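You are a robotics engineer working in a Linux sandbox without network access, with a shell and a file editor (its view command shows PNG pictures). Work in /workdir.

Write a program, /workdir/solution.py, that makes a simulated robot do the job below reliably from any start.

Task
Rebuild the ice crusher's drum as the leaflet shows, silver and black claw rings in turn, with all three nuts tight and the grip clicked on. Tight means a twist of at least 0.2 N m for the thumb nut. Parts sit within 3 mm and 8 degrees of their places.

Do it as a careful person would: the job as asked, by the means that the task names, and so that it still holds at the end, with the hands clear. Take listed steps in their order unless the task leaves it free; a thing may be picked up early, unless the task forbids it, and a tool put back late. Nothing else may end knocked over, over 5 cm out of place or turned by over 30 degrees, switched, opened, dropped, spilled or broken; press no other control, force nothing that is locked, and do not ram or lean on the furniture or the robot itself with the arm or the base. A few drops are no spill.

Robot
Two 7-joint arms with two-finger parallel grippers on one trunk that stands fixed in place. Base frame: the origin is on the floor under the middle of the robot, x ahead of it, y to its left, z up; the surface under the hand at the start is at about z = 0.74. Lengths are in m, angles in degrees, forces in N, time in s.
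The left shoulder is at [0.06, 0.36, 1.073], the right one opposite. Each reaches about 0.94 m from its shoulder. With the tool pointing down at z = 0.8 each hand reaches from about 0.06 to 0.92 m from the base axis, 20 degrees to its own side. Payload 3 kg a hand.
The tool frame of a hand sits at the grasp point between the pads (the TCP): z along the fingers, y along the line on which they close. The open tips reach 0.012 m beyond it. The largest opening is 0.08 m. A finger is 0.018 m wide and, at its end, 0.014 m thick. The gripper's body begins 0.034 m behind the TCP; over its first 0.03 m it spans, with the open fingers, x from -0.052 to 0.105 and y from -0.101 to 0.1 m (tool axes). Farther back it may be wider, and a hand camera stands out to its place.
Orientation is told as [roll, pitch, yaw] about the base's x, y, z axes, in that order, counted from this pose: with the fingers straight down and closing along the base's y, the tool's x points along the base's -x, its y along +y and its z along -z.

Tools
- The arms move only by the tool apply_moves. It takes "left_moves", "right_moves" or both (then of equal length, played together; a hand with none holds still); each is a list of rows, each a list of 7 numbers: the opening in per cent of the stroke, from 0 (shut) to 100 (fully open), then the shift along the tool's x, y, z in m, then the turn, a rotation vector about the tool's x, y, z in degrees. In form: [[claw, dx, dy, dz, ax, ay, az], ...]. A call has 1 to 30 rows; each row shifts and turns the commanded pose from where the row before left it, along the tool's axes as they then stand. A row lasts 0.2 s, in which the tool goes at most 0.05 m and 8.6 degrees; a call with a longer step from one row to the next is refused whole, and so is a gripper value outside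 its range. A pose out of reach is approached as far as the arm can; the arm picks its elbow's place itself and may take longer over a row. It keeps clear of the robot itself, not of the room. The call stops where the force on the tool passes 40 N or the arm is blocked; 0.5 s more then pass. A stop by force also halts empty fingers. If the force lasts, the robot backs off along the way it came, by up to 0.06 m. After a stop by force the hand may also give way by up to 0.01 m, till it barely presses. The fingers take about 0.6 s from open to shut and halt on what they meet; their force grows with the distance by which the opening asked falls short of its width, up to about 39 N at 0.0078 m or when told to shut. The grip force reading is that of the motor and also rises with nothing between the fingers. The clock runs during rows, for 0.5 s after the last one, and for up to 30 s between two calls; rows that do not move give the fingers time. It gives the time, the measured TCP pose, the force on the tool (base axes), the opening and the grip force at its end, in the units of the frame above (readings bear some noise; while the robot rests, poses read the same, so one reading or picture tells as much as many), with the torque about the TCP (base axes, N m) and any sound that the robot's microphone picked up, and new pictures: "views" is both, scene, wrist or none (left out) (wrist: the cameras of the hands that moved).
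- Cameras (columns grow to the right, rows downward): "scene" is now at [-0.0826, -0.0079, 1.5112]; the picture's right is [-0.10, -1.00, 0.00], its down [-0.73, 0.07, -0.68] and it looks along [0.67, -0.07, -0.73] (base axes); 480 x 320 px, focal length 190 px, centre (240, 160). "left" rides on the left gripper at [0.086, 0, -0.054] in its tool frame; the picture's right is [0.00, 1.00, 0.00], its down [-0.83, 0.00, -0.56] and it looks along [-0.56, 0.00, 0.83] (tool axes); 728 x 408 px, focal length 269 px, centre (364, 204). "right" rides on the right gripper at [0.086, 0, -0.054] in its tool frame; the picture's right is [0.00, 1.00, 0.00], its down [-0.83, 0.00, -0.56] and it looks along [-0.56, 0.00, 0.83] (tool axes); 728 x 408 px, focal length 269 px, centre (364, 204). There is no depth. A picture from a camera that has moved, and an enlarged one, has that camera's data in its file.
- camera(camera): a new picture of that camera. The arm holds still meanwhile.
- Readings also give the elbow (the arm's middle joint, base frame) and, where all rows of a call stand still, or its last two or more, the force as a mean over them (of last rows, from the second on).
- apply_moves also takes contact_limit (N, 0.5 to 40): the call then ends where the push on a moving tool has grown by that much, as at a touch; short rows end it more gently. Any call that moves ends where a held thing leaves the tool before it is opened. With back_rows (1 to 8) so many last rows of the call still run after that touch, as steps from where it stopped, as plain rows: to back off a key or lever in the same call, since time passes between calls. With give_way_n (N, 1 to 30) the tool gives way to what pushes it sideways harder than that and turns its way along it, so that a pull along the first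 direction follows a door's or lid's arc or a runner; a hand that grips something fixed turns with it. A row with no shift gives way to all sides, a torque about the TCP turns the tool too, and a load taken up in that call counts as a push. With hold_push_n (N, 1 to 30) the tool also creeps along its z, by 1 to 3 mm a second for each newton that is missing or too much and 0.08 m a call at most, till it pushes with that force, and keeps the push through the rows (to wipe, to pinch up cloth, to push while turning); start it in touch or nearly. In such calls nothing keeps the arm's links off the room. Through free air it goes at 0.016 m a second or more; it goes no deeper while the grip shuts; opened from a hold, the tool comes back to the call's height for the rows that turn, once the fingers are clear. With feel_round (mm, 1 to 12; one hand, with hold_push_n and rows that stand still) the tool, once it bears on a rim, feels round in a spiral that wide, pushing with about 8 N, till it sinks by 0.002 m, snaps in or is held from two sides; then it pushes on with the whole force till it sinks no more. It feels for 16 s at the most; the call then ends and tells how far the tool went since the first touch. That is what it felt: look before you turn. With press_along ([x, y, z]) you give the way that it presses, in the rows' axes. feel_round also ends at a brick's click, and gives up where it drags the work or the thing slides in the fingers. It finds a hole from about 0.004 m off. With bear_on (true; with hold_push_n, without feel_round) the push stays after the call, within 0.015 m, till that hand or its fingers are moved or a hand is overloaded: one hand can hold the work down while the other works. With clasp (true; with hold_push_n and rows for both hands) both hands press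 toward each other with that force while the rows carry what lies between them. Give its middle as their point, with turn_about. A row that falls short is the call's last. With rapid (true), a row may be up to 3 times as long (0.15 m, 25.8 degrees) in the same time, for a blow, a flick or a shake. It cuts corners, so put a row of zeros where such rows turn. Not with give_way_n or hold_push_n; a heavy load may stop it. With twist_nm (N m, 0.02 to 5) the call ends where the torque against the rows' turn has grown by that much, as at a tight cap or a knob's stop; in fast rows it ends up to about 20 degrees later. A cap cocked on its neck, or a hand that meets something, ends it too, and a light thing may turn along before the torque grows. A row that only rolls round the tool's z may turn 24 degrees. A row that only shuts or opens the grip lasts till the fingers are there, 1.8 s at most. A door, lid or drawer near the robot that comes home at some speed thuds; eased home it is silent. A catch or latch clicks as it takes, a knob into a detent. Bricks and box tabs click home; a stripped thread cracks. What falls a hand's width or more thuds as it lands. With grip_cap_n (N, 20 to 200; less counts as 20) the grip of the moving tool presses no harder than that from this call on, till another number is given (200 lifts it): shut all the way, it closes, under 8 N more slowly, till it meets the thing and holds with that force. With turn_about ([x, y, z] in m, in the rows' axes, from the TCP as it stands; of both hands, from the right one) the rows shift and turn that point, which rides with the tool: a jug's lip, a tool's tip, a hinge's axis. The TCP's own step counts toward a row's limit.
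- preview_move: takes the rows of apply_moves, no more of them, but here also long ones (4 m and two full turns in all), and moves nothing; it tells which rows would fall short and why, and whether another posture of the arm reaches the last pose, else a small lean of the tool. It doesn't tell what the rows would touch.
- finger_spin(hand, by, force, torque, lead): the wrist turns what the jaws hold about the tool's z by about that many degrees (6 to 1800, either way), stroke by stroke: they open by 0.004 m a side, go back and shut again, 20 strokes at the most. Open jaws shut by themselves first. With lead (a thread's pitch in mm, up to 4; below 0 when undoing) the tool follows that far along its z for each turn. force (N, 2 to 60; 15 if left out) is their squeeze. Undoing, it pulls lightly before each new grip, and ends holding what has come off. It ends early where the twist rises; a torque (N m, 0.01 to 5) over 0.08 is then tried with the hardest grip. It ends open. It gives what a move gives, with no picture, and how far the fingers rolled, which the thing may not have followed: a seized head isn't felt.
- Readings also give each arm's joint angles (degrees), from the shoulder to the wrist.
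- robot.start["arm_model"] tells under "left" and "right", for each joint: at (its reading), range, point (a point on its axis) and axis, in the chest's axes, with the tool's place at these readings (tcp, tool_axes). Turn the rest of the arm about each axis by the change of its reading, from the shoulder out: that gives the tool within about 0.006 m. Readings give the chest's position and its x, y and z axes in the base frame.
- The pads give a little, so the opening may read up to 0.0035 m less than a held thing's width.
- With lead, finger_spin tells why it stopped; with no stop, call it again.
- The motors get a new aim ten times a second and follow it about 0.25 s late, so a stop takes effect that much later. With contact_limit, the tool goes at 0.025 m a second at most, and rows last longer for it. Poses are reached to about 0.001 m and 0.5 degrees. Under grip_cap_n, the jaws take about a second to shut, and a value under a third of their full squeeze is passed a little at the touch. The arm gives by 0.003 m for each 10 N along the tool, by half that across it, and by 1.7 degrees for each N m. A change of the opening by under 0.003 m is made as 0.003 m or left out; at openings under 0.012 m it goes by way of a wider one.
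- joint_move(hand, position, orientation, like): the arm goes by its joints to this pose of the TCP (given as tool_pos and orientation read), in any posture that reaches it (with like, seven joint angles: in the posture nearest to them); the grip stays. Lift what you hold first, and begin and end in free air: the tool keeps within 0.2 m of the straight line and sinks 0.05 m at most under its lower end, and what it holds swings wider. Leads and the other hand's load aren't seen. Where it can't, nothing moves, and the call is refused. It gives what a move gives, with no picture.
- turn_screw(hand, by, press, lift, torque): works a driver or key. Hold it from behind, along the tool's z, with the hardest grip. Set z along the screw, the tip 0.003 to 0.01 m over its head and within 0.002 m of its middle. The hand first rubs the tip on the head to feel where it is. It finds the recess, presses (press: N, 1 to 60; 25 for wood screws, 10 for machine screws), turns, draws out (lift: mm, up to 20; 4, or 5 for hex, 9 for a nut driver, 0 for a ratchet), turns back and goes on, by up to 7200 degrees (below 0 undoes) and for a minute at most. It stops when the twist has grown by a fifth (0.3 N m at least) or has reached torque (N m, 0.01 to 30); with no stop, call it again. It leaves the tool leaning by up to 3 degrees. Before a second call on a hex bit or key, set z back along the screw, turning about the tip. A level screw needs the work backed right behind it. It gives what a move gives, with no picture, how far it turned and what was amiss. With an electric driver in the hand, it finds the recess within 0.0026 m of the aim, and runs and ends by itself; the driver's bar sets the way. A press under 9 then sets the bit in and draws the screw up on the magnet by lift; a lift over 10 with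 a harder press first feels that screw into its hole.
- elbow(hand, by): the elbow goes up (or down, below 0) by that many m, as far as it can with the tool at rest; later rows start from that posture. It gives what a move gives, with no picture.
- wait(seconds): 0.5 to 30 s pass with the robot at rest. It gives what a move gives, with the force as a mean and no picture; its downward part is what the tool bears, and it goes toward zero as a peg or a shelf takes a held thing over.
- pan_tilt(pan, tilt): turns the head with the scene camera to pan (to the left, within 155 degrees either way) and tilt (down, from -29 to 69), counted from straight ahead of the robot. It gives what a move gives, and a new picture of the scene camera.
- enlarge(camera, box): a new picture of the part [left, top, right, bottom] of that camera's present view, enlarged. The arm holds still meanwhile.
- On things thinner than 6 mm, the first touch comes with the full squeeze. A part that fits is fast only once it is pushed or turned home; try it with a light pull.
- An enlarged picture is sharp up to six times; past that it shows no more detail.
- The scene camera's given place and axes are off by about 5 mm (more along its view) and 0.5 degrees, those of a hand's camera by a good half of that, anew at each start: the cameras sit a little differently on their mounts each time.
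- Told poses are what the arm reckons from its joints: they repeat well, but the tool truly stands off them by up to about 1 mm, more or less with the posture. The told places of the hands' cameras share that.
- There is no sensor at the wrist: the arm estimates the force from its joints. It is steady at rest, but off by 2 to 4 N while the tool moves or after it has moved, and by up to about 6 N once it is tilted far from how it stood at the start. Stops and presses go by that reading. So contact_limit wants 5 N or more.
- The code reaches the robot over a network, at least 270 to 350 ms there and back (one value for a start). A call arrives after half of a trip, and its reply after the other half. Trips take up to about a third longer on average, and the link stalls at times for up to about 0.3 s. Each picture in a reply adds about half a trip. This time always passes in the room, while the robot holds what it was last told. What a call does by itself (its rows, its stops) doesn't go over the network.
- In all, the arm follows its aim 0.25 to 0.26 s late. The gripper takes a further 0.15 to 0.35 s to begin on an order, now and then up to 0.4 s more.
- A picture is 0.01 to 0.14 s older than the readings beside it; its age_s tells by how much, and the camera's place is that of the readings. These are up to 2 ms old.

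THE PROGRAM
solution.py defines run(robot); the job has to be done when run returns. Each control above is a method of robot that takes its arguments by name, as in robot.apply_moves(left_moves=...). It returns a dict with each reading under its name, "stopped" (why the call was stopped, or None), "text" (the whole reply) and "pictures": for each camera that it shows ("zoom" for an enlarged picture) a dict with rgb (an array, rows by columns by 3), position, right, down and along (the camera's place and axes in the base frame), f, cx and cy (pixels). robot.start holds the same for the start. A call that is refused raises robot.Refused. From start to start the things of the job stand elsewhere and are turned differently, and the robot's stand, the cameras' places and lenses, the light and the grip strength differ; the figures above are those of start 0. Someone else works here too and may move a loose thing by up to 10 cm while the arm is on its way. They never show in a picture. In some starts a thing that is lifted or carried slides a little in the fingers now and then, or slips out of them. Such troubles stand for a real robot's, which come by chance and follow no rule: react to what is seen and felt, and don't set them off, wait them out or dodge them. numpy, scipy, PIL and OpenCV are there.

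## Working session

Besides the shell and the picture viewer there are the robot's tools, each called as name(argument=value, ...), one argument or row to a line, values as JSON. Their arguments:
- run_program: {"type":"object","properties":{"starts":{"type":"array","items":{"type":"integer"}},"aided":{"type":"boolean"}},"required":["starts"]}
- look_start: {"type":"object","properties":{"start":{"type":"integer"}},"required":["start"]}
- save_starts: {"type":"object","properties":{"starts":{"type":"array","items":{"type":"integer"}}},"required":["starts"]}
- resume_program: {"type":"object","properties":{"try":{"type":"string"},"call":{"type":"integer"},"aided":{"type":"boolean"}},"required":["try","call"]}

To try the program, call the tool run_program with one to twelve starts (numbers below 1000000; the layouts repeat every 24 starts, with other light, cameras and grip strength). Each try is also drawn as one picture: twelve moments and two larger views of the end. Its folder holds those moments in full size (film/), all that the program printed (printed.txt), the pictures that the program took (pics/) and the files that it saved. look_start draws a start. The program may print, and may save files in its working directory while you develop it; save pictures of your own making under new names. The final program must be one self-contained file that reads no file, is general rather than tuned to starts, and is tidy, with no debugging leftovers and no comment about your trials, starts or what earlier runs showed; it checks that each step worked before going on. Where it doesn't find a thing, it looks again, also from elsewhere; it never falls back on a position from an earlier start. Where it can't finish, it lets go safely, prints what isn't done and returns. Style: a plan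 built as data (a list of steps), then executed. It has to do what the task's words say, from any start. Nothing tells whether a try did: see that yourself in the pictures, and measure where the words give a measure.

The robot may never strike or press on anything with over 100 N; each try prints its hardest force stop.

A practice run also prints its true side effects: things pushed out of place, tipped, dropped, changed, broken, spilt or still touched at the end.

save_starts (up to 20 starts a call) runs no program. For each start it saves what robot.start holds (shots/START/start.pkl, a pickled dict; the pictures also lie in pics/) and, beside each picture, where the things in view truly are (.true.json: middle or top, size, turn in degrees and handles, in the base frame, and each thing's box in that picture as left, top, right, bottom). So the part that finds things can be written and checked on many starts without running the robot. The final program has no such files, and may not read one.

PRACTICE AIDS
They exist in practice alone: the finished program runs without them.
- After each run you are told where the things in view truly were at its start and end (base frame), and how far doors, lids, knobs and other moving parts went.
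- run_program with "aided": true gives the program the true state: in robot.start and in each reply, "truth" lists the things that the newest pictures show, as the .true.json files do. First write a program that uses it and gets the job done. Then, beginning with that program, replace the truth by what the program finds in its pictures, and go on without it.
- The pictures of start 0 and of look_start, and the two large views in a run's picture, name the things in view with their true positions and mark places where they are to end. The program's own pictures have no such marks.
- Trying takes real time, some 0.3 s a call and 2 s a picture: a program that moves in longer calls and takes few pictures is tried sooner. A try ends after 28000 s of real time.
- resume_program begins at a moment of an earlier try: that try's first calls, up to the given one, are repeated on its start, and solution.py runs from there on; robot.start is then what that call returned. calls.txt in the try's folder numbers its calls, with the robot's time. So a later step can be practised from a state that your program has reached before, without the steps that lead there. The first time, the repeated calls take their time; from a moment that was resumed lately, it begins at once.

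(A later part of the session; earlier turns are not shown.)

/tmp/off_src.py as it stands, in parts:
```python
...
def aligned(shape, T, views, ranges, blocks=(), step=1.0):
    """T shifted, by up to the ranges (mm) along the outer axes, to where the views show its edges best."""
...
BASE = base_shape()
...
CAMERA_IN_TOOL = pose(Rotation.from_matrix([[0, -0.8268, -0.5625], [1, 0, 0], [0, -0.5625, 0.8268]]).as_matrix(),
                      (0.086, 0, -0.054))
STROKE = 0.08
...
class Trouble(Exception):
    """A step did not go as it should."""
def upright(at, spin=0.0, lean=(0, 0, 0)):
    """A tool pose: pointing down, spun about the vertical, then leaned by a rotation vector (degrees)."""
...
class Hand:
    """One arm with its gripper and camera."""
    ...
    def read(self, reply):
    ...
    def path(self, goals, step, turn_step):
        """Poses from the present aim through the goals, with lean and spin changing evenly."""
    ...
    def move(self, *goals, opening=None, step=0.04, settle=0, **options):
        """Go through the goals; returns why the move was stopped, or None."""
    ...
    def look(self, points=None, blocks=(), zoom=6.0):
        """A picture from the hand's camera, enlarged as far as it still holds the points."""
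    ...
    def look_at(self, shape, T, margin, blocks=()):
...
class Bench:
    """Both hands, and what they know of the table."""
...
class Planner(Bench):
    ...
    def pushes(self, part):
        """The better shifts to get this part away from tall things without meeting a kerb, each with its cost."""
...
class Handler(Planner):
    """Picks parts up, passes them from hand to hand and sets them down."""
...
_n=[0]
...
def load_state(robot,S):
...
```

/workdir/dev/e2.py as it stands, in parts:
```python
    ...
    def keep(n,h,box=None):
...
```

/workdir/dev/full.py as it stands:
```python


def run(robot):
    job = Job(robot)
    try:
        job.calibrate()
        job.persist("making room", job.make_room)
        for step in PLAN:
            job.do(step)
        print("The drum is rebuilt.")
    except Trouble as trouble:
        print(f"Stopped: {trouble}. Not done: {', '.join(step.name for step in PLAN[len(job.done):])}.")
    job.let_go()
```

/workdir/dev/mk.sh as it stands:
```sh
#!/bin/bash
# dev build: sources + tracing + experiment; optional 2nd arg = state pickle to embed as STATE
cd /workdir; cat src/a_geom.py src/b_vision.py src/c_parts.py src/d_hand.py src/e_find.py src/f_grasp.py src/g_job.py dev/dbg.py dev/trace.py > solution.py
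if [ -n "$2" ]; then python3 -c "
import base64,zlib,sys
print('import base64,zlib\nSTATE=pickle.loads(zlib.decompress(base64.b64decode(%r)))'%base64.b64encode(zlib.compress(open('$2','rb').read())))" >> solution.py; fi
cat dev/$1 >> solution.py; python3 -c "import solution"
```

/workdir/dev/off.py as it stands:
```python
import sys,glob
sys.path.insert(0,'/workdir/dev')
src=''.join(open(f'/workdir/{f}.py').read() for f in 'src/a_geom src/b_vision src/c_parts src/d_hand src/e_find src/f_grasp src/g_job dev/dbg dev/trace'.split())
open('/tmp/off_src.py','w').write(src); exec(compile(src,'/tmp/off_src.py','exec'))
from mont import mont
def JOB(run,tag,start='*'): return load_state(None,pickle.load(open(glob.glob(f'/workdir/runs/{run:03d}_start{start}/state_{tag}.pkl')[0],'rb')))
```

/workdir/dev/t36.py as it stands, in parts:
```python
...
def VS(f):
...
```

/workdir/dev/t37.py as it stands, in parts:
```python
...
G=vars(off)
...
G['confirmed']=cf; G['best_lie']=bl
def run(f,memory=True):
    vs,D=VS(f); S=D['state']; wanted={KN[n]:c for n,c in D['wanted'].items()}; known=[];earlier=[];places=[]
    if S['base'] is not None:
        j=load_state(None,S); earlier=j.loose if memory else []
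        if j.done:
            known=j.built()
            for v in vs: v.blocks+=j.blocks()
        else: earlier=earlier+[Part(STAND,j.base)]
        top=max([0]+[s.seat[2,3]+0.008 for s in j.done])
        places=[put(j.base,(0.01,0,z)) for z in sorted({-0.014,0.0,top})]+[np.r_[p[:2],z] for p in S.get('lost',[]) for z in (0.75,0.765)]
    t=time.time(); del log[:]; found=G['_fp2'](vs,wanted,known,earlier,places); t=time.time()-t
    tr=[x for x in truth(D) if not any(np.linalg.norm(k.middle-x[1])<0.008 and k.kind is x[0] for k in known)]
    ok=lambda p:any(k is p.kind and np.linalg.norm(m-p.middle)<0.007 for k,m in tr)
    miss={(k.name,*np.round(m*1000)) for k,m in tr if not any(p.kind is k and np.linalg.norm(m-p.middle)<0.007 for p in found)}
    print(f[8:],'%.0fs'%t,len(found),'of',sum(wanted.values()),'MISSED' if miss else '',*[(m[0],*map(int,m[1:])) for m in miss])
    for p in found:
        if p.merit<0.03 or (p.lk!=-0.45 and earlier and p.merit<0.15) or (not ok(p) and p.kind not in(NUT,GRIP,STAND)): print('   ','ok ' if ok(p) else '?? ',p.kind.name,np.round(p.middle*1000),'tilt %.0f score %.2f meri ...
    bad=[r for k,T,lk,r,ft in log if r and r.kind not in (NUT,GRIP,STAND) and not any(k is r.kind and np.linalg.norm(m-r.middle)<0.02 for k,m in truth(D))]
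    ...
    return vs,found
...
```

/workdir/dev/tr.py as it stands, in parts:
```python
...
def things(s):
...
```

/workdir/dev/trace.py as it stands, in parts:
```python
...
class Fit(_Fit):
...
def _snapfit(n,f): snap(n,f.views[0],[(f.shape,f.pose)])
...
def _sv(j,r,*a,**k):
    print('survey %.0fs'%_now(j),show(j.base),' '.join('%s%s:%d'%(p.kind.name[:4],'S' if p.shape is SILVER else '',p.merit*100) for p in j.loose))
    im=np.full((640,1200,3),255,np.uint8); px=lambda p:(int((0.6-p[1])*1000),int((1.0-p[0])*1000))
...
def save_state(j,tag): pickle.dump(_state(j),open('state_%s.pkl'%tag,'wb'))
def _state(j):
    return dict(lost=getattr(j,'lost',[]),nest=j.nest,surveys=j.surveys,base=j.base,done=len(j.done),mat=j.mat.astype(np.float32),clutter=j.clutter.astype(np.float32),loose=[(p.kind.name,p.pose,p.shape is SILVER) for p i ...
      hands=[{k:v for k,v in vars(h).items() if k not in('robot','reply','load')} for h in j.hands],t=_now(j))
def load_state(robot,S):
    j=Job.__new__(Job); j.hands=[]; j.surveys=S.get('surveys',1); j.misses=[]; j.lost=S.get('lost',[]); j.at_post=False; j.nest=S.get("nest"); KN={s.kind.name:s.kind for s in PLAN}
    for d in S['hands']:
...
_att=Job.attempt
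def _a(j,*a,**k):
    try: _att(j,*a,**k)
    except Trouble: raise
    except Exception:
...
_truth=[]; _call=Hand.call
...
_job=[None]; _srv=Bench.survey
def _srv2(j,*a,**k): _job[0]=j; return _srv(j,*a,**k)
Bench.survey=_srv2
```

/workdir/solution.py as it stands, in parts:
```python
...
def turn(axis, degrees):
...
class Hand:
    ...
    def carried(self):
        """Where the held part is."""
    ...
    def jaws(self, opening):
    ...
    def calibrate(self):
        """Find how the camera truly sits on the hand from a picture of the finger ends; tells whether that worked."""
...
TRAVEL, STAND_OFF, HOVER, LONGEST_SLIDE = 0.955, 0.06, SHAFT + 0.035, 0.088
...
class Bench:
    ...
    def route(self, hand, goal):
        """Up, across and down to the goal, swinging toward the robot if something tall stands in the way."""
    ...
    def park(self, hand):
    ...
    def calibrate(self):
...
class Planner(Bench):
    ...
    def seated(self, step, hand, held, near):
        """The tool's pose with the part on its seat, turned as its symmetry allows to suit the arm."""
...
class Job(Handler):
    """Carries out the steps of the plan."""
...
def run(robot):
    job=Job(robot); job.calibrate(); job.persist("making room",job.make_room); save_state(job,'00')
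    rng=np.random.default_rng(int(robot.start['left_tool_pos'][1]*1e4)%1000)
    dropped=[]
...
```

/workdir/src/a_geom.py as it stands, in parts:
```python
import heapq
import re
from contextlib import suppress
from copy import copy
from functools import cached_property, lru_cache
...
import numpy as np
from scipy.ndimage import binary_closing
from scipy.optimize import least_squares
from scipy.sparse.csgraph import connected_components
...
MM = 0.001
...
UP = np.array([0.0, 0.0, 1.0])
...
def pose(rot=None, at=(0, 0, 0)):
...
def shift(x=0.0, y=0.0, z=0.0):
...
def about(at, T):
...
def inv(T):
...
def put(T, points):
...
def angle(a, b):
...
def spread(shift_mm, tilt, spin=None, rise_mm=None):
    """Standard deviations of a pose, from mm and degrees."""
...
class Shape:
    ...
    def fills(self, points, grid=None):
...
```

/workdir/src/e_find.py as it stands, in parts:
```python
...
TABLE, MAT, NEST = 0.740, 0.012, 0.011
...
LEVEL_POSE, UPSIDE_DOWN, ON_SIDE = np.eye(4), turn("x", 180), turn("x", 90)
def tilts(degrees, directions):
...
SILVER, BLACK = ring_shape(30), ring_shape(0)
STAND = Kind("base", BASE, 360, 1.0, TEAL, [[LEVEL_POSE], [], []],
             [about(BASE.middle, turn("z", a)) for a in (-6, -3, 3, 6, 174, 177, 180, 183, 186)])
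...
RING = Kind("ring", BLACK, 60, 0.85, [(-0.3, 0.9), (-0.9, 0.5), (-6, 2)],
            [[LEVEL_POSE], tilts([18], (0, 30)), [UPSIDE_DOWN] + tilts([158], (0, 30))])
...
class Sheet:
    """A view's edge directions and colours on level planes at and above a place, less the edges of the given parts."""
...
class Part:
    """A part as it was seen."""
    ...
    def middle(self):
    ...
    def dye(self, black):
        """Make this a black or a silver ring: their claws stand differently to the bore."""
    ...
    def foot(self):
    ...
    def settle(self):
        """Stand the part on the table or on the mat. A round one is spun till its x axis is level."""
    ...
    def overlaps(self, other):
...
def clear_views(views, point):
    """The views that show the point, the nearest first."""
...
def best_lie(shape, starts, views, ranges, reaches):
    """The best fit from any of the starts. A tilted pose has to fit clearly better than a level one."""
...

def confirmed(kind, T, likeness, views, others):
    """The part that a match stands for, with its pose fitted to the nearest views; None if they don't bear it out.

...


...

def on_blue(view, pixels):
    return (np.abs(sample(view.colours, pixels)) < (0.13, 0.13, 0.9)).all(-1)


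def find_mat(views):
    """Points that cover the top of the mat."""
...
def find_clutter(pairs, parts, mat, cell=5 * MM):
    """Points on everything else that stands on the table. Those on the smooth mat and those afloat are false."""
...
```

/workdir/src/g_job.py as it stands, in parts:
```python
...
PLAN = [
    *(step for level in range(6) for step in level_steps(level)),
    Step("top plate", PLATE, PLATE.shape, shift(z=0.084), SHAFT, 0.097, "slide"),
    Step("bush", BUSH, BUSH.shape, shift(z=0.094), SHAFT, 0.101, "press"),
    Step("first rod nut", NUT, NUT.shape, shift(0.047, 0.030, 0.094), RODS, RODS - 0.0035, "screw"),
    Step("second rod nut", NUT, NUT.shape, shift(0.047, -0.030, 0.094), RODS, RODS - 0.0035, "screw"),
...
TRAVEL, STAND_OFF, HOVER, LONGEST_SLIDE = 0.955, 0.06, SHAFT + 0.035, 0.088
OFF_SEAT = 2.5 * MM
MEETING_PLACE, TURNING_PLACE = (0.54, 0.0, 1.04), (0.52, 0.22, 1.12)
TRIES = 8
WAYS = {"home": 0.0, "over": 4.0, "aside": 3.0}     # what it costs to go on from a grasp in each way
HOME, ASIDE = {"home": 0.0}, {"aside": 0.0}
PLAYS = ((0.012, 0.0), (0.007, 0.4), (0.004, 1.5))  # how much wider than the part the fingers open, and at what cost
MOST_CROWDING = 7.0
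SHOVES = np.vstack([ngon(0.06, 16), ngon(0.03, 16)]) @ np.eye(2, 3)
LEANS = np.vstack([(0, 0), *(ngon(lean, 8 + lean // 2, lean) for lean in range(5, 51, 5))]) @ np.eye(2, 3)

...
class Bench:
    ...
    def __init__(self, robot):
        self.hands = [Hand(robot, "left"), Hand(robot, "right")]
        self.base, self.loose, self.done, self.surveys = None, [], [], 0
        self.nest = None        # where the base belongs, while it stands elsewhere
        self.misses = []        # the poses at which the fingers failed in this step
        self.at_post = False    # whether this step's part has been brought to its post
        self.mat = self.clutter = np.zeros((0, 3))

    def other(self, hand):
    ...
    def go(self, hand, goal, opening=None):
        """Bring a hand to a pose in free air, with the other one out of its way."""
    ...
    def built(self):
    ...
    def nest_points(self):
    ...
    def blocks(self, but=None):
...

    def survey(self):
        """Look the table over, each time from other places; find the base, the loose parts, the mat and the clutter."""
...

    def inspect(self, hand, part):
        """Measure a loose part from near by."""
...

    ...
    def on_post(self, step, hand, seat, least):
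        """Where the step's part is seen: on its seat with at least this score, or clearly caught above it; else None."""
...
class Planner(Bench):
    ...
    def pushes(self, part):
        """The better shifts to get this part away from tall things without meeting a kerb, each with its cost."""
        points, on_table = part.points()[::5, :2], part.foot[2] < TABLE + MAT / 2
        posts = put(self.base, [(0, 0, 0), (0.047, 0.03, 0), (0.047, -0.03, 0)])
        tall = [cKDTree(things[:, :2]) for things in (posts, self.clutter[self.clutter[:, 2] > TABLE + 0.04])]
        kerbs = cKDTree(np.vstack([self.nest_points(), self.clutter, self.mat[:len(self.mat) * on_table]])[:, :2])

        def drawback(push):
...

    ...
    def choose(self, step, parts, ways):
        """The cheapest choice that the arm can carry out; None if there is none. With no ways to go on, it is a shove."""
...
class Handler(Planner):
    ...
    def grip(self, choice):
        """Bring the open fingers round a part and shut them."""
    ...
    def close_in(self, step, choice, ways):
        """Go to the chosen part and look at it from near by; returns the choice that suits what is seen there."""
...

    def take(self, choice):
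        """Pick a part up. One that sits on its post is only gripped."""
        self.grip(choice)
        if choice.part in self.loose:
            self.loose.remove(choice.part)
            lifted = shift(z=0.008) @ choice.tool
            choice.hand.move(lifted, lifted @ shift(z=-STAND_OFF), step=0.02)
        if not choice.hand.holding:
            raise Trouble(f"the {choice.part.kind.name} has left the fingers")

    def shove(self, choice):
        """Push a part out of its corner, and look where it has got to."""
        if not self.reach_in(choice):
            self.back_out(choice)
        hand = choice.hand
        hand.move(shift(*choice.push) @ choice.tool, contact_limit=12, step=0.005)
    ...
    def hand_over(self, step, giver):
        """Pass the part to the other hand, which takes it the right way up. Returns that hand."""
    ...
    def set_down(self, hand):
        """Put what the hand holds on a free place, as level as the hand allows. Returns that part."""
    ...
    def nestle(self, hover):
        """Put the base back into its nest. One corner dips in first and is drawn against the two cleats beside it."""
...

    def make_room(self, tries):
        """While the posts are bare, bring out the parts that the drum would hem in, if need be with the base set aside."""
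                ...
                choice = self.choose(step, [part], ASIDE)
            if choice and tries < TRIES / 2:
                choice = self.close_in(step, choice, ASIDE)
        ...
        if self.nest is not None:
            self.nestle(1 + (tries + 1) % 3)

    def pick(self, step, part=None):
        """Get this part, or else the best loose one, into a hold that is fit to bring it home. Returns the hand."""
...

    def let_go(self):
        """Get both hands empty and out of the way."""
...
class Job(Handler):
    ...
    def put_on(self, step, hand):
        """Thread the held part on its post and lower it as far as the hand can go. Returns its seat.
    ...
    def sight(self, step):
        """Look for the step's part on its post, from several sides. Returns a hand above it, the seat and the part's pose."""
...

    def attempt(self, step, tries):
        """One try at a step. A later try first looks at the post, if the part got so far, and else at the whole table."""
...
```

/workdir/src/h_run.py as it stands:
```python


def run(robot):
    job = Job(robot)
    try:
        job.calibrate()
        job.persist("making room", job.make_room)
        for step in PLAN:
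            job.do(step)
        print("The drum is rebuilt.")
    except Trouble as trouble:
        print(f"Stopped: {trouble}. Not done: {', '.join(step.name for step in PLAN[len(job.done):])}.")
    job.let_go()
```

View /workdir/dev/m.png

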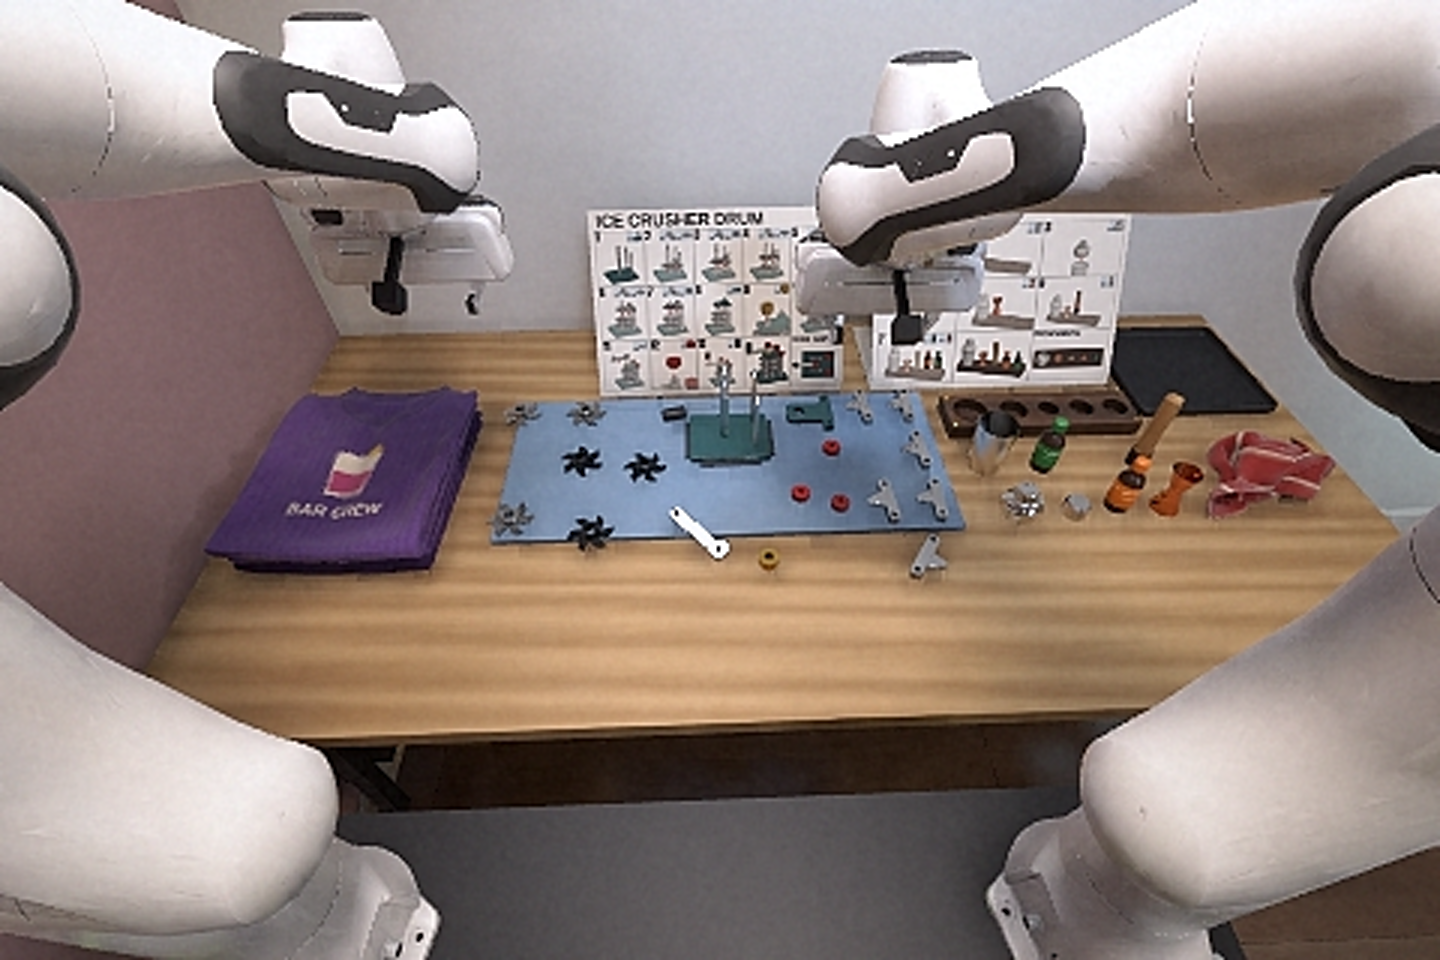

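```bash
cd /workdir && python3 - <<'E'
s=open('src/a_geom.py').read().replace("from scipy.ndimage import binary_closing\n","")
open('src/a_geom.py','w').write(s)

s=open('src/e_find.py').read()
a=s.index('def confirmed('); b=s.index('def on_blue(')
s=s[:a]+'''def three_views(views, point):
    """The nearest view of the point and two from farther off; none if fewer than two show it."""
    showing = clear_views(views, point)
    return [showing[0], *showing[1:5][-2:]] if len(showing) > 1 else []


def resting(part, others):
    """Whether the part lies on the table, on the mat or on one of the others."""
    height = part.foot[2] - TABLE
    touches = (cKDTree(other.points()).query(part.points())[0].min() < 5 * MM for other in others)
    return height > -6 * MM and (height < MAT + 7 * MM or any(touches))


def confirmed(kind, T, likeness, views, others):
    """The part that a match stands for, with its pose fitted to the nearest views; None if they don't bear it out."""
    near = three_views(views, put(T, kind.shape.middle))
    if not near:
        return None
    fit = best_lie(kind.shape, [T @ twin for twin in kind.twins], near, (6, 6, 8), (3, 2, 1.2))
    part = Part(kind, fit.pose, merit=fit.score + likeness - 0.5 * (fit.score < 0.45))
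    return part if fit.score > 0.36 and resting(part, others) else None


def scrutinised(part, views, others):
    """A doubtful part fitted anew, from many tilts, to enlarged views; None if they don't bear it out."""
    def rating(fit):
        return np.mean([Fit(shape, fit.pose, [view], spread(1, 1.5), (1.2, 0.6), most=200).score for view in views])

    shape = part.shape
    starts = [about(part.middle, tilt) @ part.pose @ twin
              for tilt in [LEVEL_POSE, *tilts((20, 42), range(0, 360, 60))] for twin in part.kind.twins]
    fits = [Fit(shape, aligned(shape, T, views, (6, 6, 8), step=1.2), views, spread(5, 10), (4, 2.5, 1.5), most=150) for T in starts]
    fit = best_lie(shape, [max(fits, key=rating).pose], views, (1, 1, 1), (2, 1.2)) if views else None
    part = Part(part.kind, fit.pose, merit=rating(fit) - 0.42)
    return part if part.merit > 0 and resting(part, others) else None


def searches(views, places):
    """Ever wider searches, each as the stages of lies to try, a penalty, and the views with where to look in them."""
    all_over = [(view, (*put(view.camera, (0, 0, 0.28))[:2], TABLE + MAT / 2), (0.23, 0.28)) for view in views[1::2]]
    near_by = [(view, place, (0.13, 0.13)) for place in places for view in clear_views(views, place + 0.14 * UP)[:6:2]]
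    return [([0], 0.0, all_over), ([1], 0.05, all_over), ([2], 0.15, all_over), ([0, 1, 2], 0.1, near_by), ([3], 0.2, near_by)]


def best_of(candidates, wanted, known):
    found = []
    for part in sorted(filter(None, candidates), key=lambda p: -p.merit):
        room = sum(other.kind is part.kind for other in found) < wanted.get(part.kind, 0)
        if room and not any(part.overlaps(other) for other in [*found, *known]):
            found.append(part)
    return found


def find_parts(views, wanted, known, earlier, places, look_closer):
    """Up to the wanted number of each kind, apart from the known parts.

    It first looks where the parts were earlier. Odd lies, and the heights of the given places, are tried where needed.
    What stays doubtful is put to the test with look_closer(part, views), which takes these views again, enlarged.
    """
    for part in earlier:
        part.dye(True)
    candidates = [confirmed(part.kind, part.pose, -0.45, views, [*earlier, *known]) for part in earlier if wanted.get(part.kind)]
    found = best_of(candidates, wanted, known)
    for stages, penalty, regions in searches(views, places):
        sure = [part for part in found if part.merit > 0]
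        lacking = {kind: count - sum(part.kind is kind for part in sure) for kind, count in wanted.items()}
        matches = {kind: [] for kind in wanted if lacking[kind]}
        for region in regions if matches else ():
            sheet = Sheet(*region, [*sure, *known])
            for kind, stage in product(matches, stages):
                matches[kind] += sheet.matches(kind, stage, lacking[kind] + 2)
        for kind in matches:
            tries = 3 * lacking[kind] + 6 * (1 + max(stages))
            for likeness, T in sorted(matches[kind], key=lambda match: -match[0]):
                if tries and not any(Part(kind, T).overlaps(other) for other in [*sure, *known]):
                    candidates.append(confirmed(kind, T, likeness - kind.sure - penalty, views, [*found, *earlier, *known]))
                    found, tries = best_of(candidates, wanted, known), tries - 1
                    sure = [part for part in found if part.merit > 0]
    for _ in range(8):
        part = next((part for part in found if part.merit <= 0), None)
        if part is not None:
            candidates = [other for other in candidates if other and not (other.kind is part.kind and other.overlaps(part))]
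            close = look_closer(part, three_views(views, part.middle))
            candidates.append(scrutinised(part, close, [other for other in [*found, *known] if other is not part]) if close else None)
            found = best_of(candidates, wanted, known)
    for part in found:
        part.darkest = min(map(part.shade, clear_views(views, part.middle)[:8]), default=0.0)
        part.settle()
    return [part for part in found if part.merit > 0]


'''+s[b:]
s=s.replace("(2, 1.2)) if views else None","(2, 1.2))")
open('src/e_find.py','w').write(s)

s=open('src/g_job.py').read()
a=s.index('    def survey(self):'); b=s.index('    def inspect(')
s=s[:a]+'''    def look_along(self, hand, x, spin, lean, sides):
        """A row of pictures from above, with the camera at this x and these distances to the hand's own side."""
        tool, views = upright((0, 0, 0), spin, (0, lean, 0)), []
        for side in sides:
            station = shift(*(x, side * hand.sign, 1.08) - (tool @ CAMERA_IN_TOOL)[:3, 3]) @ tool
            self.go(hand, station, STROKE)
            views.append(hand.look(blocks=self.blocks() if self.done else []))
            views[-1].station = hand, station
        return views

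    def look_closer(self, part, views):
        """These views again, enlarged round the part."""
        close = []
        for view in views:
            self.go(*view.station, STROKE)
            close.append(view.station[0].look_at(part.shape, part.pose, 0.02, self.blocks() if self.done else []))
        return close

    def likely_places(self):
        """Where a part that has got lost may lie: on the base, on the drum, or where a hand was in trouble."""
        top = max([0.0] + [step.seat[2, 3] + 0.008 for step in self.done])
        on_base = [put(self.base, (0.01, 0, z)) for z in sorted({-0.014, 0.0, top})] if self.base is not None else []
        return on_base + [np.r_[place[:2], TABLE + z] for place in self.lost[-2:] for z in (0.01, 0.025)]

    def survey(self, caught=None):
        """Find the base, the loose parts, the mat and the clutter. While parts are missing, look again from other places."""
        to_do, rows, found = PLAN[len(self.done) + bool(caught):], [], []
        known = (self.built() if self.done else []) + ([caught] if caught else [])
        earlier = self.loose + ([] if self.done or self.base is None else [Part(STAND, self.base)])
        wanted = Counter([STAND] * (not self.done) + [step.kind for step in to_do])
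        for lines, sides in SURVEYS:
            fresh = [self.look_along(hand, *line, sides[::order]) for hand in self.hands for line, order in zip(lines, (-1, 1))]
            rows += fresh
            found += find_parts(sum(fresh, []), wanted - Counter(part.kind for part in found), known + found, earlier,
                                self.likely_places(), self.look_closer)
            self.base = next((part.pose for part in found if part.kind is STAND), self.base)
            if len(found) == sum(wanted.values()):
                self.lost = []
                break
        rings = sorted((part for part in found if part.kind is RING), key=lambda ring: ring.darkest)
        for rank, ring in enumerate(rings):
            ring.dye(rank < sum(step.shape is BLACK for step in to_do) if len(rings) == wanted[RING] else ring.darkest < -1.6)
        self.loose, self.mat = [part for part in found if part.kind is not STAND], find_mat(sum(rows, []))
        if self.base is None or not len(self.mat):
            raise Trouble("the base is not to be seen")
        self.clutter = find_clutter([pair for row in rows for pair in zip(row, row[1:])], found + known, self.mat)

    def strays(self):
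        """The loose parts that lie on the base or reach over it, the uppermost first."""
        def over(part):
            points = put(inv(self.base), part.points())
            return ((points > (*BASE.low[:2], -2 * MM)) & (points < BASE.high)).all(1).any()

        return sorted(filter(over, self.loose), key=lambda part: -part.middle[2])

'''+s[b:]
s=s.replace("self.base, self.loose, self.done, self.surveys = None, [], [], 0","self.base, self.loose, self.done = None, [], []")
s=s.replace("        self.at_post = False    # whether","        self.lost = []          # where the hands were in trouble since all parts were last seen\n        self.at_post = False    # whether")
s=s.replace("TRIES = 8\n","""TRIES = 8
SURVEYS = [     # two rows of pictures, each as x, spin and lean, and their distances to the side
    (((0.44, 0, 20), (0.64, 0, 15)), (0.10, 0.17, 0.24, 0.31)),
    (((0.54, 0, 20), (0.82, 180, -20)), (0.04, 0.11, 0.18, 0.25)),
    (((0.38, 0, 20), (0.72, 180, -20)), (0.17, 0.24, 0.31, 0.38)),
]
""")
# pushes: kerbs by height
s=s.replace('''        points, on_table = part.points()[::5, :2], part.foot[2] < TABLE + MAT / 2
''','''        points, things = part.points()[::5, :2], np.vstack([self.nest_points(), self.clutter, self.mat, *map(Part.points, self.built())])
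''')
s=s.replace('''        kerbs = cKDTree(np.vstack([self.nest_points(), self.clutter, self.mat[:len(self.mat) * on_table]])[:, :2])
''','''        kerbs = cKDTree(things[things[:, 2] > part.foot[2] + 3 * MM, :2])
''')
# take
a=s.index('    def take(self, choice):'); b=s.index('    def shove(self, choice):')
s=s[:a]+'''    def take(self, choice):
        """Pick a part up, back along the hand's axis or, if it would catch so, straight up. One on its post is only gripped."""
        def snags(way):
            points = np.vstack([put(T @ inv(choice.tool), choice.part.points()) for T in hand.path(way, 0.005, 8)])
            return sum(shape.fills(put(inv(T), points)).sum() for shape, T in self.blocks())

        hand, lifted = choice.hand, shift(z=0.008) @ choice.tool
        self.grip(choice)
        if choice.part in self.loose:
            self.loose.remove(choice.part)
            hand.move(*min([lifted, lifted @ shift(z=-STAND_OFF)], [shift(z=STAND_OFF) @ lifted], key=snags), step=0.02)
        if not hand.holding:
            raise Trouble(f"the {choice.part.kind.name} has left the fingers")

'''+s[b:]
a=s.index('    def pick(self, step, part=None):'); b=s.index('    def let_go(self):')
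s=s[:a]+'''    def approach(self, step, parts, ways):
        """Bring a hand to the best of these loose parts; returns that choice. If none can be taken, one is shoved instead."""
        choice = self.choose(step, parts, ways)
        shove = self.choose(step, parts, None) if choice is None or len(self.misses) >= 2 else None
        if shove:
            return self.shove(self.close_in(step, shove, None))
        if choice is None:
            raise Trouble(f"there is no way to take the {step.kind.name}")
        return self.close_in(step, choice, ways)

    def clear_base(self, keep=None):
        """Set aside what lies on the base, down to a part of the shape to keep."""
        for _ in range(4):
            stray = next(iter(self.strays()), None)
            if stray is None or stray.shape is keep:
                return
            choice = self.approach(next(step for step in PLAN if step.shape is stray.shape), [stray], ASIDE)
            if choice:
                self.take(choice)
                self.set_down(choice.hand)

    def pick(self, step):
        """Get a loose part into a hold that is fit to bring it home, one on or by the base first. Returns the hand."""
        part = None
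        for _ in range(6):
            self.clear_base(step.shape)
            parts = [loose for loose in self.loose if loose.shape is step.shape]
            if not parts:
                raise Trouble(f"no {step.kind.name} for it is to be seen")
            close = [loose for loose in parts if np.linalg.norm((loose.middle - self.base[:3, 3])[:2]) < 0.11]
            first = [stray for stray in self.strays() if stray in parts] or [part] * (part in parts) or close * (self.tries < TRIES / 2)
            choice = self.approach(step, first or parts, WAYS)
            if choice:
                self.take(choice)
                if choice.onward != "aside":
                    return choice.hand if choice.onward == "home" else self.hand_over(step, choice.hand)
                part = self.set_down(choice.hand)
        raise Trouble(f"the {step.kind.name} does not come into a fit hold")

    def pick_caught(self, step, part):
        """Take hold again of a part that has caught on its post. Returns the hand."""
        self.clear_base()
        choice = self.choose(step, [part], HOME)
        if choice is None:
            raise Trouble(f"there is no way to take the {step.kind.name}")
        choice = self.close_in(step, choice, HOME)
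        self.take(choice)
        return choice.hand

'''+s[b:]
s=s.replace("    def make_room(self, tries):","    def make_room(self):").replace("if choice and tries < TRIES / 2:","if choice and self.tries < TRIES / 2:").replace("self.nestle(1 + (tries + 1) % 3)","self.nestle(1 + (self.tries + 1) % 3)")
a=s.index('    def attempt(self, step, tries):')
s=s[:a]+'''    def attempt(self, step):
        """One try at a step. A later try first looks at the post, if the part got so far, and else at the whole table."""
        hand, seat, part = self.sight(step) if self.at_post else (None, None, None)
        above = part is not None and step.finish == "slide" and part[2, 3] > seat[2, 3] + OFF_SEAT
        caught = Part(step.kind, part, step.shape) if above else None
        if self.tries > bool(caught) and (part is None or caught):
            self.survey(caught)
        if part is None or caught:
            self.at_post = bool(caught)
            hand = self.pick_caught(step, caught) if caught else self.pick(step)
            self.at_post = True
            seat, part = self.put_on(step, hand), hand.carried
        felt_home = getattr(self, step.finish)(step, hand, seat, part)
        part = self.on_post(step, hand, seat, 0.5 if felt_home else 0.38)
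        if not felt_home if part is None else part[2, 3] > seat[2, 3] + OFF_SEAT:
            raise Trouble("it is not on its seat")

    def persist(self, name, work):
        """Do a piece of work, in several tries if need be."""
        self.misses, self.at_post = [], False
        for hand in self.hands:
            hand.clicked = False
        for self.tries in range(TRIES):
            try:
                return work()
            except (Trouble, ValueError, IndexError, cv2.error) as trouble:
                print(f"{name}: {trouble}")
                self.lost += [hand.pose[:3, 3] for hand in self.hands if not hand.parked]
                self.let_go()
        raise Trouble(f"{name} failed {TRIES} times")

    def do(self, step):
        self.persist(step.name, lambda: self.attempt(step))
        self.done.append(step)
'''
s=s.replace("        self.at_post = False    # whether","        self.tries = 0          # how often this step has failed\n        self.at_post = False    # whether")
open('src/g_job.py','w').write(s)
s=open('src/a_geom.py').read().replace("import re\n","import re\nfrom collections import Counter\n")
open('src/a_geom.py','w').write(s)

s=open('dev/trace.py').read()
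s=s.replace("nest=j.nest,surveys=j.surveys,","nest=j.nest,").replace("j.surveys=S.get('surveys',1); ","j.tries=0; ")
s+='''
_scr=scrutinised
def scrutinised(part,views,others):
    _n[0]+=1
    pickle.dump(dict(views=[(cv2.imencode('.png',v.rgb)[1],v.camera,v.told,v.f,v.centre) for v in views],kind=part.kind.name,pose=part.pose,truth=_truth[-1:]),open('d%03d_close.pkl'%_n[0],'wb'))
    r=_scr(part,views,others); f=_fits[-1]; _snapfit('scrut',f)
    print('  scrutiny',part.kind.name,np.round(part.middle*1000),'tilt %.0f merit %.2f ->'%(angle(part.pose[:3,2],UP),part.merit),np.round(put(f.pose,part.shape.middle)*1000),'tilt %.0f score %.2f'%(angle(f.pose[:3,2],UP),np.mean([x.score for x in _fits[-len(views):]])),'ok' if r else 'NO')
    return r
'''
open('dev/trace.py','w').write(s)
s=open('dev/t37.py').read()
s=s.replace("found=G['_fp2'](vs,wanted,known,earlier,places)","found=G['_fp2'](vs,wanted,known,earlier,places,lambda p,v:v)")
s=s.replace("def run(f,","""def scr(p,v,o):
    print('    doubt',p.kind.name,np.round(p.middle*1000),'score %.2f merit %.2f'%(p.score,p.merit))
    if p.score<0.45: return None
    p.merit=0.01; return p
G['scrutinised']=scr
def run(f,""")
open('dev/t37.py','w').write(s)
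E
grep -n "tries" src/g_job.py | head -20; cd dev;  (python3 t37.py $(ls ../runs/027_start{1,2,3}/d003_views.pkl) ../runs/027_start6/d009_views.pkl > /tmp/a.txt &  python3 t37.py $(ls ../runs/027_start{6,7,10}/d003_views.pkl) ../runs/027_start7/d013_views.pkl > /tmp/b.txt; wait); cat /tmp/a.txt /tmp/b.txt
```

```text
81:        self.tries = 0          # how often this step has failed
616:            if choice and self.tries < TRIES / 2:
621:            self.nestle(1 + (self.tries + 1) % 3)
653:            first = [stray for stray in self.strays() if stray in parts] or [part] * (part in parts) or close * (self.tries < TRIES / 2)
809:        if self.tries > bool(caught) and (part is None or caught):
822:        """Do a piece of work, in several tries if need be."""
826:        for self.tries in range(TRIES):
    doubt grip [842.   4. 762.] score 0.60 merit -0.02
    doubt comb [ 594. -322.  760.] score 0.75 merit -0.06
    doubt nut [ 553. -146.  754.] score 0.74 merit -0.15
027_start1/d003_views.pkl 63s 20 of 20 
    ??  grip [842.   4. 763.] tilt 90 score 0.60 merit 0.01 
    ok  comb [ 594. -322.  761.] tilt 21 score 0.75 merit 0.01 
    ??  nut [ 553. -146.  754.] tilt 90 score 0.74 merit 0.01 
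027_start2/d003_views.pkl 44s 20 of 20 
    ??  grip [739. 165. 763.] tilt 90 score 0.56 merit 0.03 
027_start3/d003_views.pkl 24s 20 of 20 
    ok  comb [ 512. -328.  749.] tilt 6 score 0.63 merit 0.00 
    doubt nut [698. -85. 775.] score 0.65 merit -0.15
    doubt comb [642. -14. 769.] score 0.46 merit -0.41
027_start6/d009_views.pkl 80s 20 of 20 
    ok  ring [527. 138. 759.] tilt 0 score 0.57 merit 0.09 
    ok  nut [698. -85. 775.] tilt 0 score 0.65 merit 0.01 
    ok  comb [642. -14. 769.] tilt 24 score 0.46 merit 0.01 
    best false comb [ 867. -234.  774.] score 0.38 merit -0.78
027_start10/d003_views.pkl 32s 20 of 20 
    best false crank [518.  52. 766.] score 0.39 merit -0.74
027_start6/d003_views.pkl 28s 20 of 20 
    ok  crank [727.  66. 767.] tilt 0 score 0.55 merit 0.01 
    ok  comb [ 777. -360.  759.] tilt 1 score 0.63 merit 0.01 
    doubt ring [874. 223. 758.] score 0.45 merit -0.09
027_start7/d003_views.pkl 32s 20 of 20 
    ok  ring [874. 223. 758.] tilt 20 score 0.45 merit 0.01 
    doubt ring [874. 224. 758.] score 0.37 merit -0.69
027_start7/d013_views.pkl 69s 19 of 20 MISSED ('ring', 873, 222, 758)
    ok  comb [723. -78. 772.] tilt 180 score 0.75 merit 0.08 
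    best false crank [679. -69. 765.] score 0.37 merit -0.71
```

```bash
cd /workdir && python3 - <<'E'
s=open('src/e_find.py').read()
s=s.replace('''    for part in earlier:
        part.dye(True)
    candidates = [confirmed(part.kind, part.pose, -0.45, views, [*earlier, *known]) for part in earlier if wanted.get(part.kind)]
''','''    candidates = [confirmed(part.kind, part.pose @ turn("z", 30 * (part.shape is SILVER)), -0.45, views, [*earlier, *known])
                  for part in earlier if wanted.get(part.kind)]
''')
open('src/e_find.py','w').write(s)
s=open('dev/trace.py').read()
s=s.replace("""' '.join('%s%s:%d'%(p.kind.name[:4],'S' if p.shape is SILVER else '',p.merit*100) for p in j.loose))""",
"""len(j.loose),'of',len(PLAN)-len(j.done),'dark',np.round(sorted(p.darkest for p in j.loose if p.kind is RING),1),*['\\n    NEW %s%s %s tilt %.0f m%.2f%s'%(p.kind.name,'S' if p.shape is SILVER else '',np.round(put(inv(j.base),p.middle)*1000),angle(p.pose[:3,2],UP),p.merit,' STRAY' if p in j.strays() else '') for p in j.loose if _before and not any(q.shape is p.shape and np.linalg.norm(q.middle-p.middle)<0.005 for q in _before)])""")
s=s.replace("def _srv2(j,*a,**k): _job[0]=j;","_before=[]\ndef _srv2(j,*a,**k): _job[0]=j; _before[:]=j.loose;")
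s=s.replace("def _a(j,*a,**k):\n","def _a(j,*a,**k):\n    if j.tries: save_state(j,'%02d_t%d'%(len(j.done),j.tries))\n")
s=s.replace("return dict(lost=","return dict(at_post=j.at_post,tries=j.tries,lost=")
open('dev/trace.py','w').write(s)
E
cat > dev/e12.py <<'E'
# stress test: the full job, with parts let fall near the base now and then
_rng=[None]; _put=Job.put_on; P_DROP=0.45
def _put_drop(j,step,hand):
    rng=_rng[0]
    if j.tries==0 and rng.uniform()<(P_DROP if len(j.done)<12 else 0.65):
        tool=j.seated(step,hand,hand.load.pose,hand.pose); goal=shift(z=HOVER-step.seat[2,3]-step.shape.low[2])@tool
        j.park(j.other(hand))
        if hand.offering or rng.uniform()<0.3: j.go(hand,shift(*rng.normal(size=2)*0.002)@goal)
        else:
            P=hand.path(j.route(hand,goal),0.01,8); P=[T for T in P if np.linalg.norm((T-goal)[:2,3])<0.11 and T[2,3]>goal[2,3]-0.02] or [goal]
            j.go(hand,P[rng.integers(len(P))])
        print('DROP',step.name,np.round(put(inv(j.base@step.seat),hand.carried[:3,3])*1000)); hand.jaws(hand.width+0.012); hand.move(hand.aim,settle=4)
        raise Trouble('let fall')
    return _put(j,step,hand)
Job.put_on=_put_drop
def run(robot):
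    _rng[0]=np.random.default_rng(int(robot.start['left_tool_pos'][1]*1e4)%1000+SEED)
    job=Job(robot)
    try:
        job.calibrate(); job.persist("making room",job.make_room); save_state(job,'00')
        for step in PLAN: job.do(step)
        print("The drum is rebuilt.")
    except Trouble as t: print('STOPPED',t)
    job.let_go()
SEED=0
E
cp src/h_run.py dev/full.py; dev/mk.sh e12.py; cd dev; sed -n 1,40p t28.py; python3 -m pyflakes ../solution.py 2>&1 | head
```

```text
# offline plan through a layout
from off import *
import time,sys
def LAY(s): return load_state(None,pickle.load(open(f'/workdir/dev/lay/{s}/state_00.pkl','rb')))
if __name__=='__main__':
  for s in sys.argv[1:]:
    j=LAY(s); print('=====',s,np.round(j.base[:3,3]*1000))
    for step in PLAN:
        t=time.time(); parts=[p for p in j.loose if p.shape is step.shape]
        r=next(j.choices(step,parts,WAYS),None); t=time.time()-t
        if r is None:
            print(step.name,'NONE %.0fs'%t,np.round(parts[0].middle*1000)); j.loose.remove(parts[0])
        else:
            if r[0]>3 or t>10: print(step.name,'cost %.1f %.0fs'%(r[0],t),tell(j,r[1]))
            j.loose.remove(r[1].part)
        j.done.append(step)
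python3.13: No module named pyflakes
```

```bash
cd /workdir/dev && cat > t43.py <<'E'
# dry run of the job's logic with a mock robot that replays saved views
from t36 import *
import off,os
G=vars(off)
vs,D=VS('../runs/027_start6/d009_views.pkl'); j=load_state(None,D['state']); os.chdir('/tmp')
class R:
    class Refused(Exception): pass
def mv(h,*goals,opening=None,**k):
    h.aim=h.pose=goals[-1].copy()
    if opening is not None: h.opening=opening
Hand.move=mv; Hand.sweep=mv; Hand.reaches=lambda h,*g:True; Hand.lift_elbow=lambda h:None
def jaws(h,o): h.opening=o; h.width=o or W[0]; return h.width
Hand.jaws=jaws; W=[0.02]
k=[0]
def look(h,points=None,blocks=(),zoom=6):
    if points is None: k[0]+=1; return copy(vs[(k[0]-1)%16])
    return min(vs,key=lambda v:np.linalg.norm(v.tool[:3,3]-h.pose[:3,3]))
Hand.look=look
Bench.inspect=lambda *a:None; Bench.in_hand=lambda *a:None
_g=Handler.grip
def grip(j,c): W[0]=c.grasp.width; return _g(j,c)
Handler.grip=grip
Handler.hand_over=lambda j,s,g: print('hand over') or g
t=time.time(); j.survey(); print(time.time()-t,[(p.kind.name,np.round(p.middle*1000)) for p in j.strays()])
print([np.round(p*1000) for c,p in j.pushes(j.strays()[0])])
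h=j.pick(PLAN[len(j.done)]); print(h.side,time.time()-t)
E
python3 t43.py
```

```text
  scrutiny nut [698. -85. 775.] tilt 0 merit -0.15 -> [698. -84. 773.] tilt 1 score 0.72 ok
  scrutiny comb [642. -14. 769.] tilt 24 merit -0.41 -> [645. -13. 766.] tilt 148 score 0.60 ok
survey 238s [708.08 -33.25 766.43   0.21  -0.26 -89.61] 19 of 19 dark [-2.4 -2.1 -2.1 -0.8 -0.7 -0.6] 
    NEW nut [ 51. -10.   7.] tilt 0 m0.30 STRAY 
    NEW bush [ 174. -156.   -4.] tilt 0 m0.26 
    NEW comb [-20. -63.   1.] tilt 149 m0.18 STRAY 
    NEW ring [-173. -180.   -6.] tilt 0 m0.09
103.96861481666565 [('nut', array([698., -84., 774.])), ('comb', array([645., -13., 767.]))]
[array([42., 42.,  0.]), array([-23.,  55.,   0.]), array([-55., -23.,   0.]), array([-42., -42.,   0.]), array([-23., -55.,   0.]), array([ -0., -60.,   0.]), array([ 23., -55.,   0.]), array([ 42., -42.,   0.]), array([ 55., -23.,   0.]), array([21., 21.,  0.]), array([11., 28.,  0.]), array([ 0., 30.,  0.]), array([-11.,  28.,   0.]), array([-21., -21.,   0.]), array([-11., -28.,   0.]), array([ -0., -30.,   0.]), array([ 11., -28.,   0.]), array([ 21., -21.,   0.]), array([ 28., -11.,   0.])]
238s first rod nut: NO CHOICE
238s first rod nut: NO CHOICETraceback (most recent call last):
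  File "/workdir/dev/t43.py", line 26, in <module>
    h=j.pick(PLAN[len(j.done)]); print(h.side,time.time()-t)
  File "/tmp/off_src.py", line 1826, in pick
    self.clear_base(step.shape)
    ~~~~~~~~~~~~~~~^^^^^^^^^^^^
  File "/tmp/off_src.py", line 1817, in clear_base
    choice = self.approach(next(step for step in PLAN if step.shape is stray.shape), [stray], ASIDE)
  File "/tmp/off_src.py", line 1808, in approach
    raise Trouble(f"there is no way to take the {step.kind.name}")
off.Trouble: there is no way to take the nut
```

```bash
cd /workdir/dev && sed -i 's/^h=j.pick/j.loose.remove(j.strays()[0]); j.clear_base(); h=j.pick/' t43.py && python3 t43.py | tail -5
```

```text
[array([42., 42.,  0.]), array([-23.,  55.,   0.]), array([-55., -23.,   0.]), array([-42., -42.,   0.]), array([-23., -55.,   0.]), array([ -0., -60.,   0.]), array([ 23., -55.,   0.]), array([ 42., -42.,   0.]), array([ 55., -23.,   0.]), array([21., 21.,  0.]), array([11., 28.,  0.]), array([ 0., 30.,  0.]), array([-11.,  28.,   0.]), array([-21., -21.,   0.]), array([-11., -28.,   0.]), array([ -0., -30.,   0.]), array([ 11., -28.,   0.]), array([ 21., -21.,   0.]), array([ 28., -11.,   0.])]
238s comb 1: left aside at [638.   9. 776.] spin -52 [ 12. -22.] in part [  0. -19.  -5.] lean 165 skew 0 w 16 open 23 crowd 0.1 
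238s set down comb [579.83   1.68 766.   180.    -0.    30.  ] tool [578.15   4.59 825.55   0.    15.   -60.  ]
238s silver ring 1: left home at [769. 155. 771.] spin -51 [-0.  0.] in part [ 0.  0. 19.] lean 0 skew 0 w 26 open 38 crowd 0.0 
left 106.96153211593628
```

```bash
cd /workdir && dev/mk.sh e12.py && cp -r src src_bak_028
```

```text
(no output)
```

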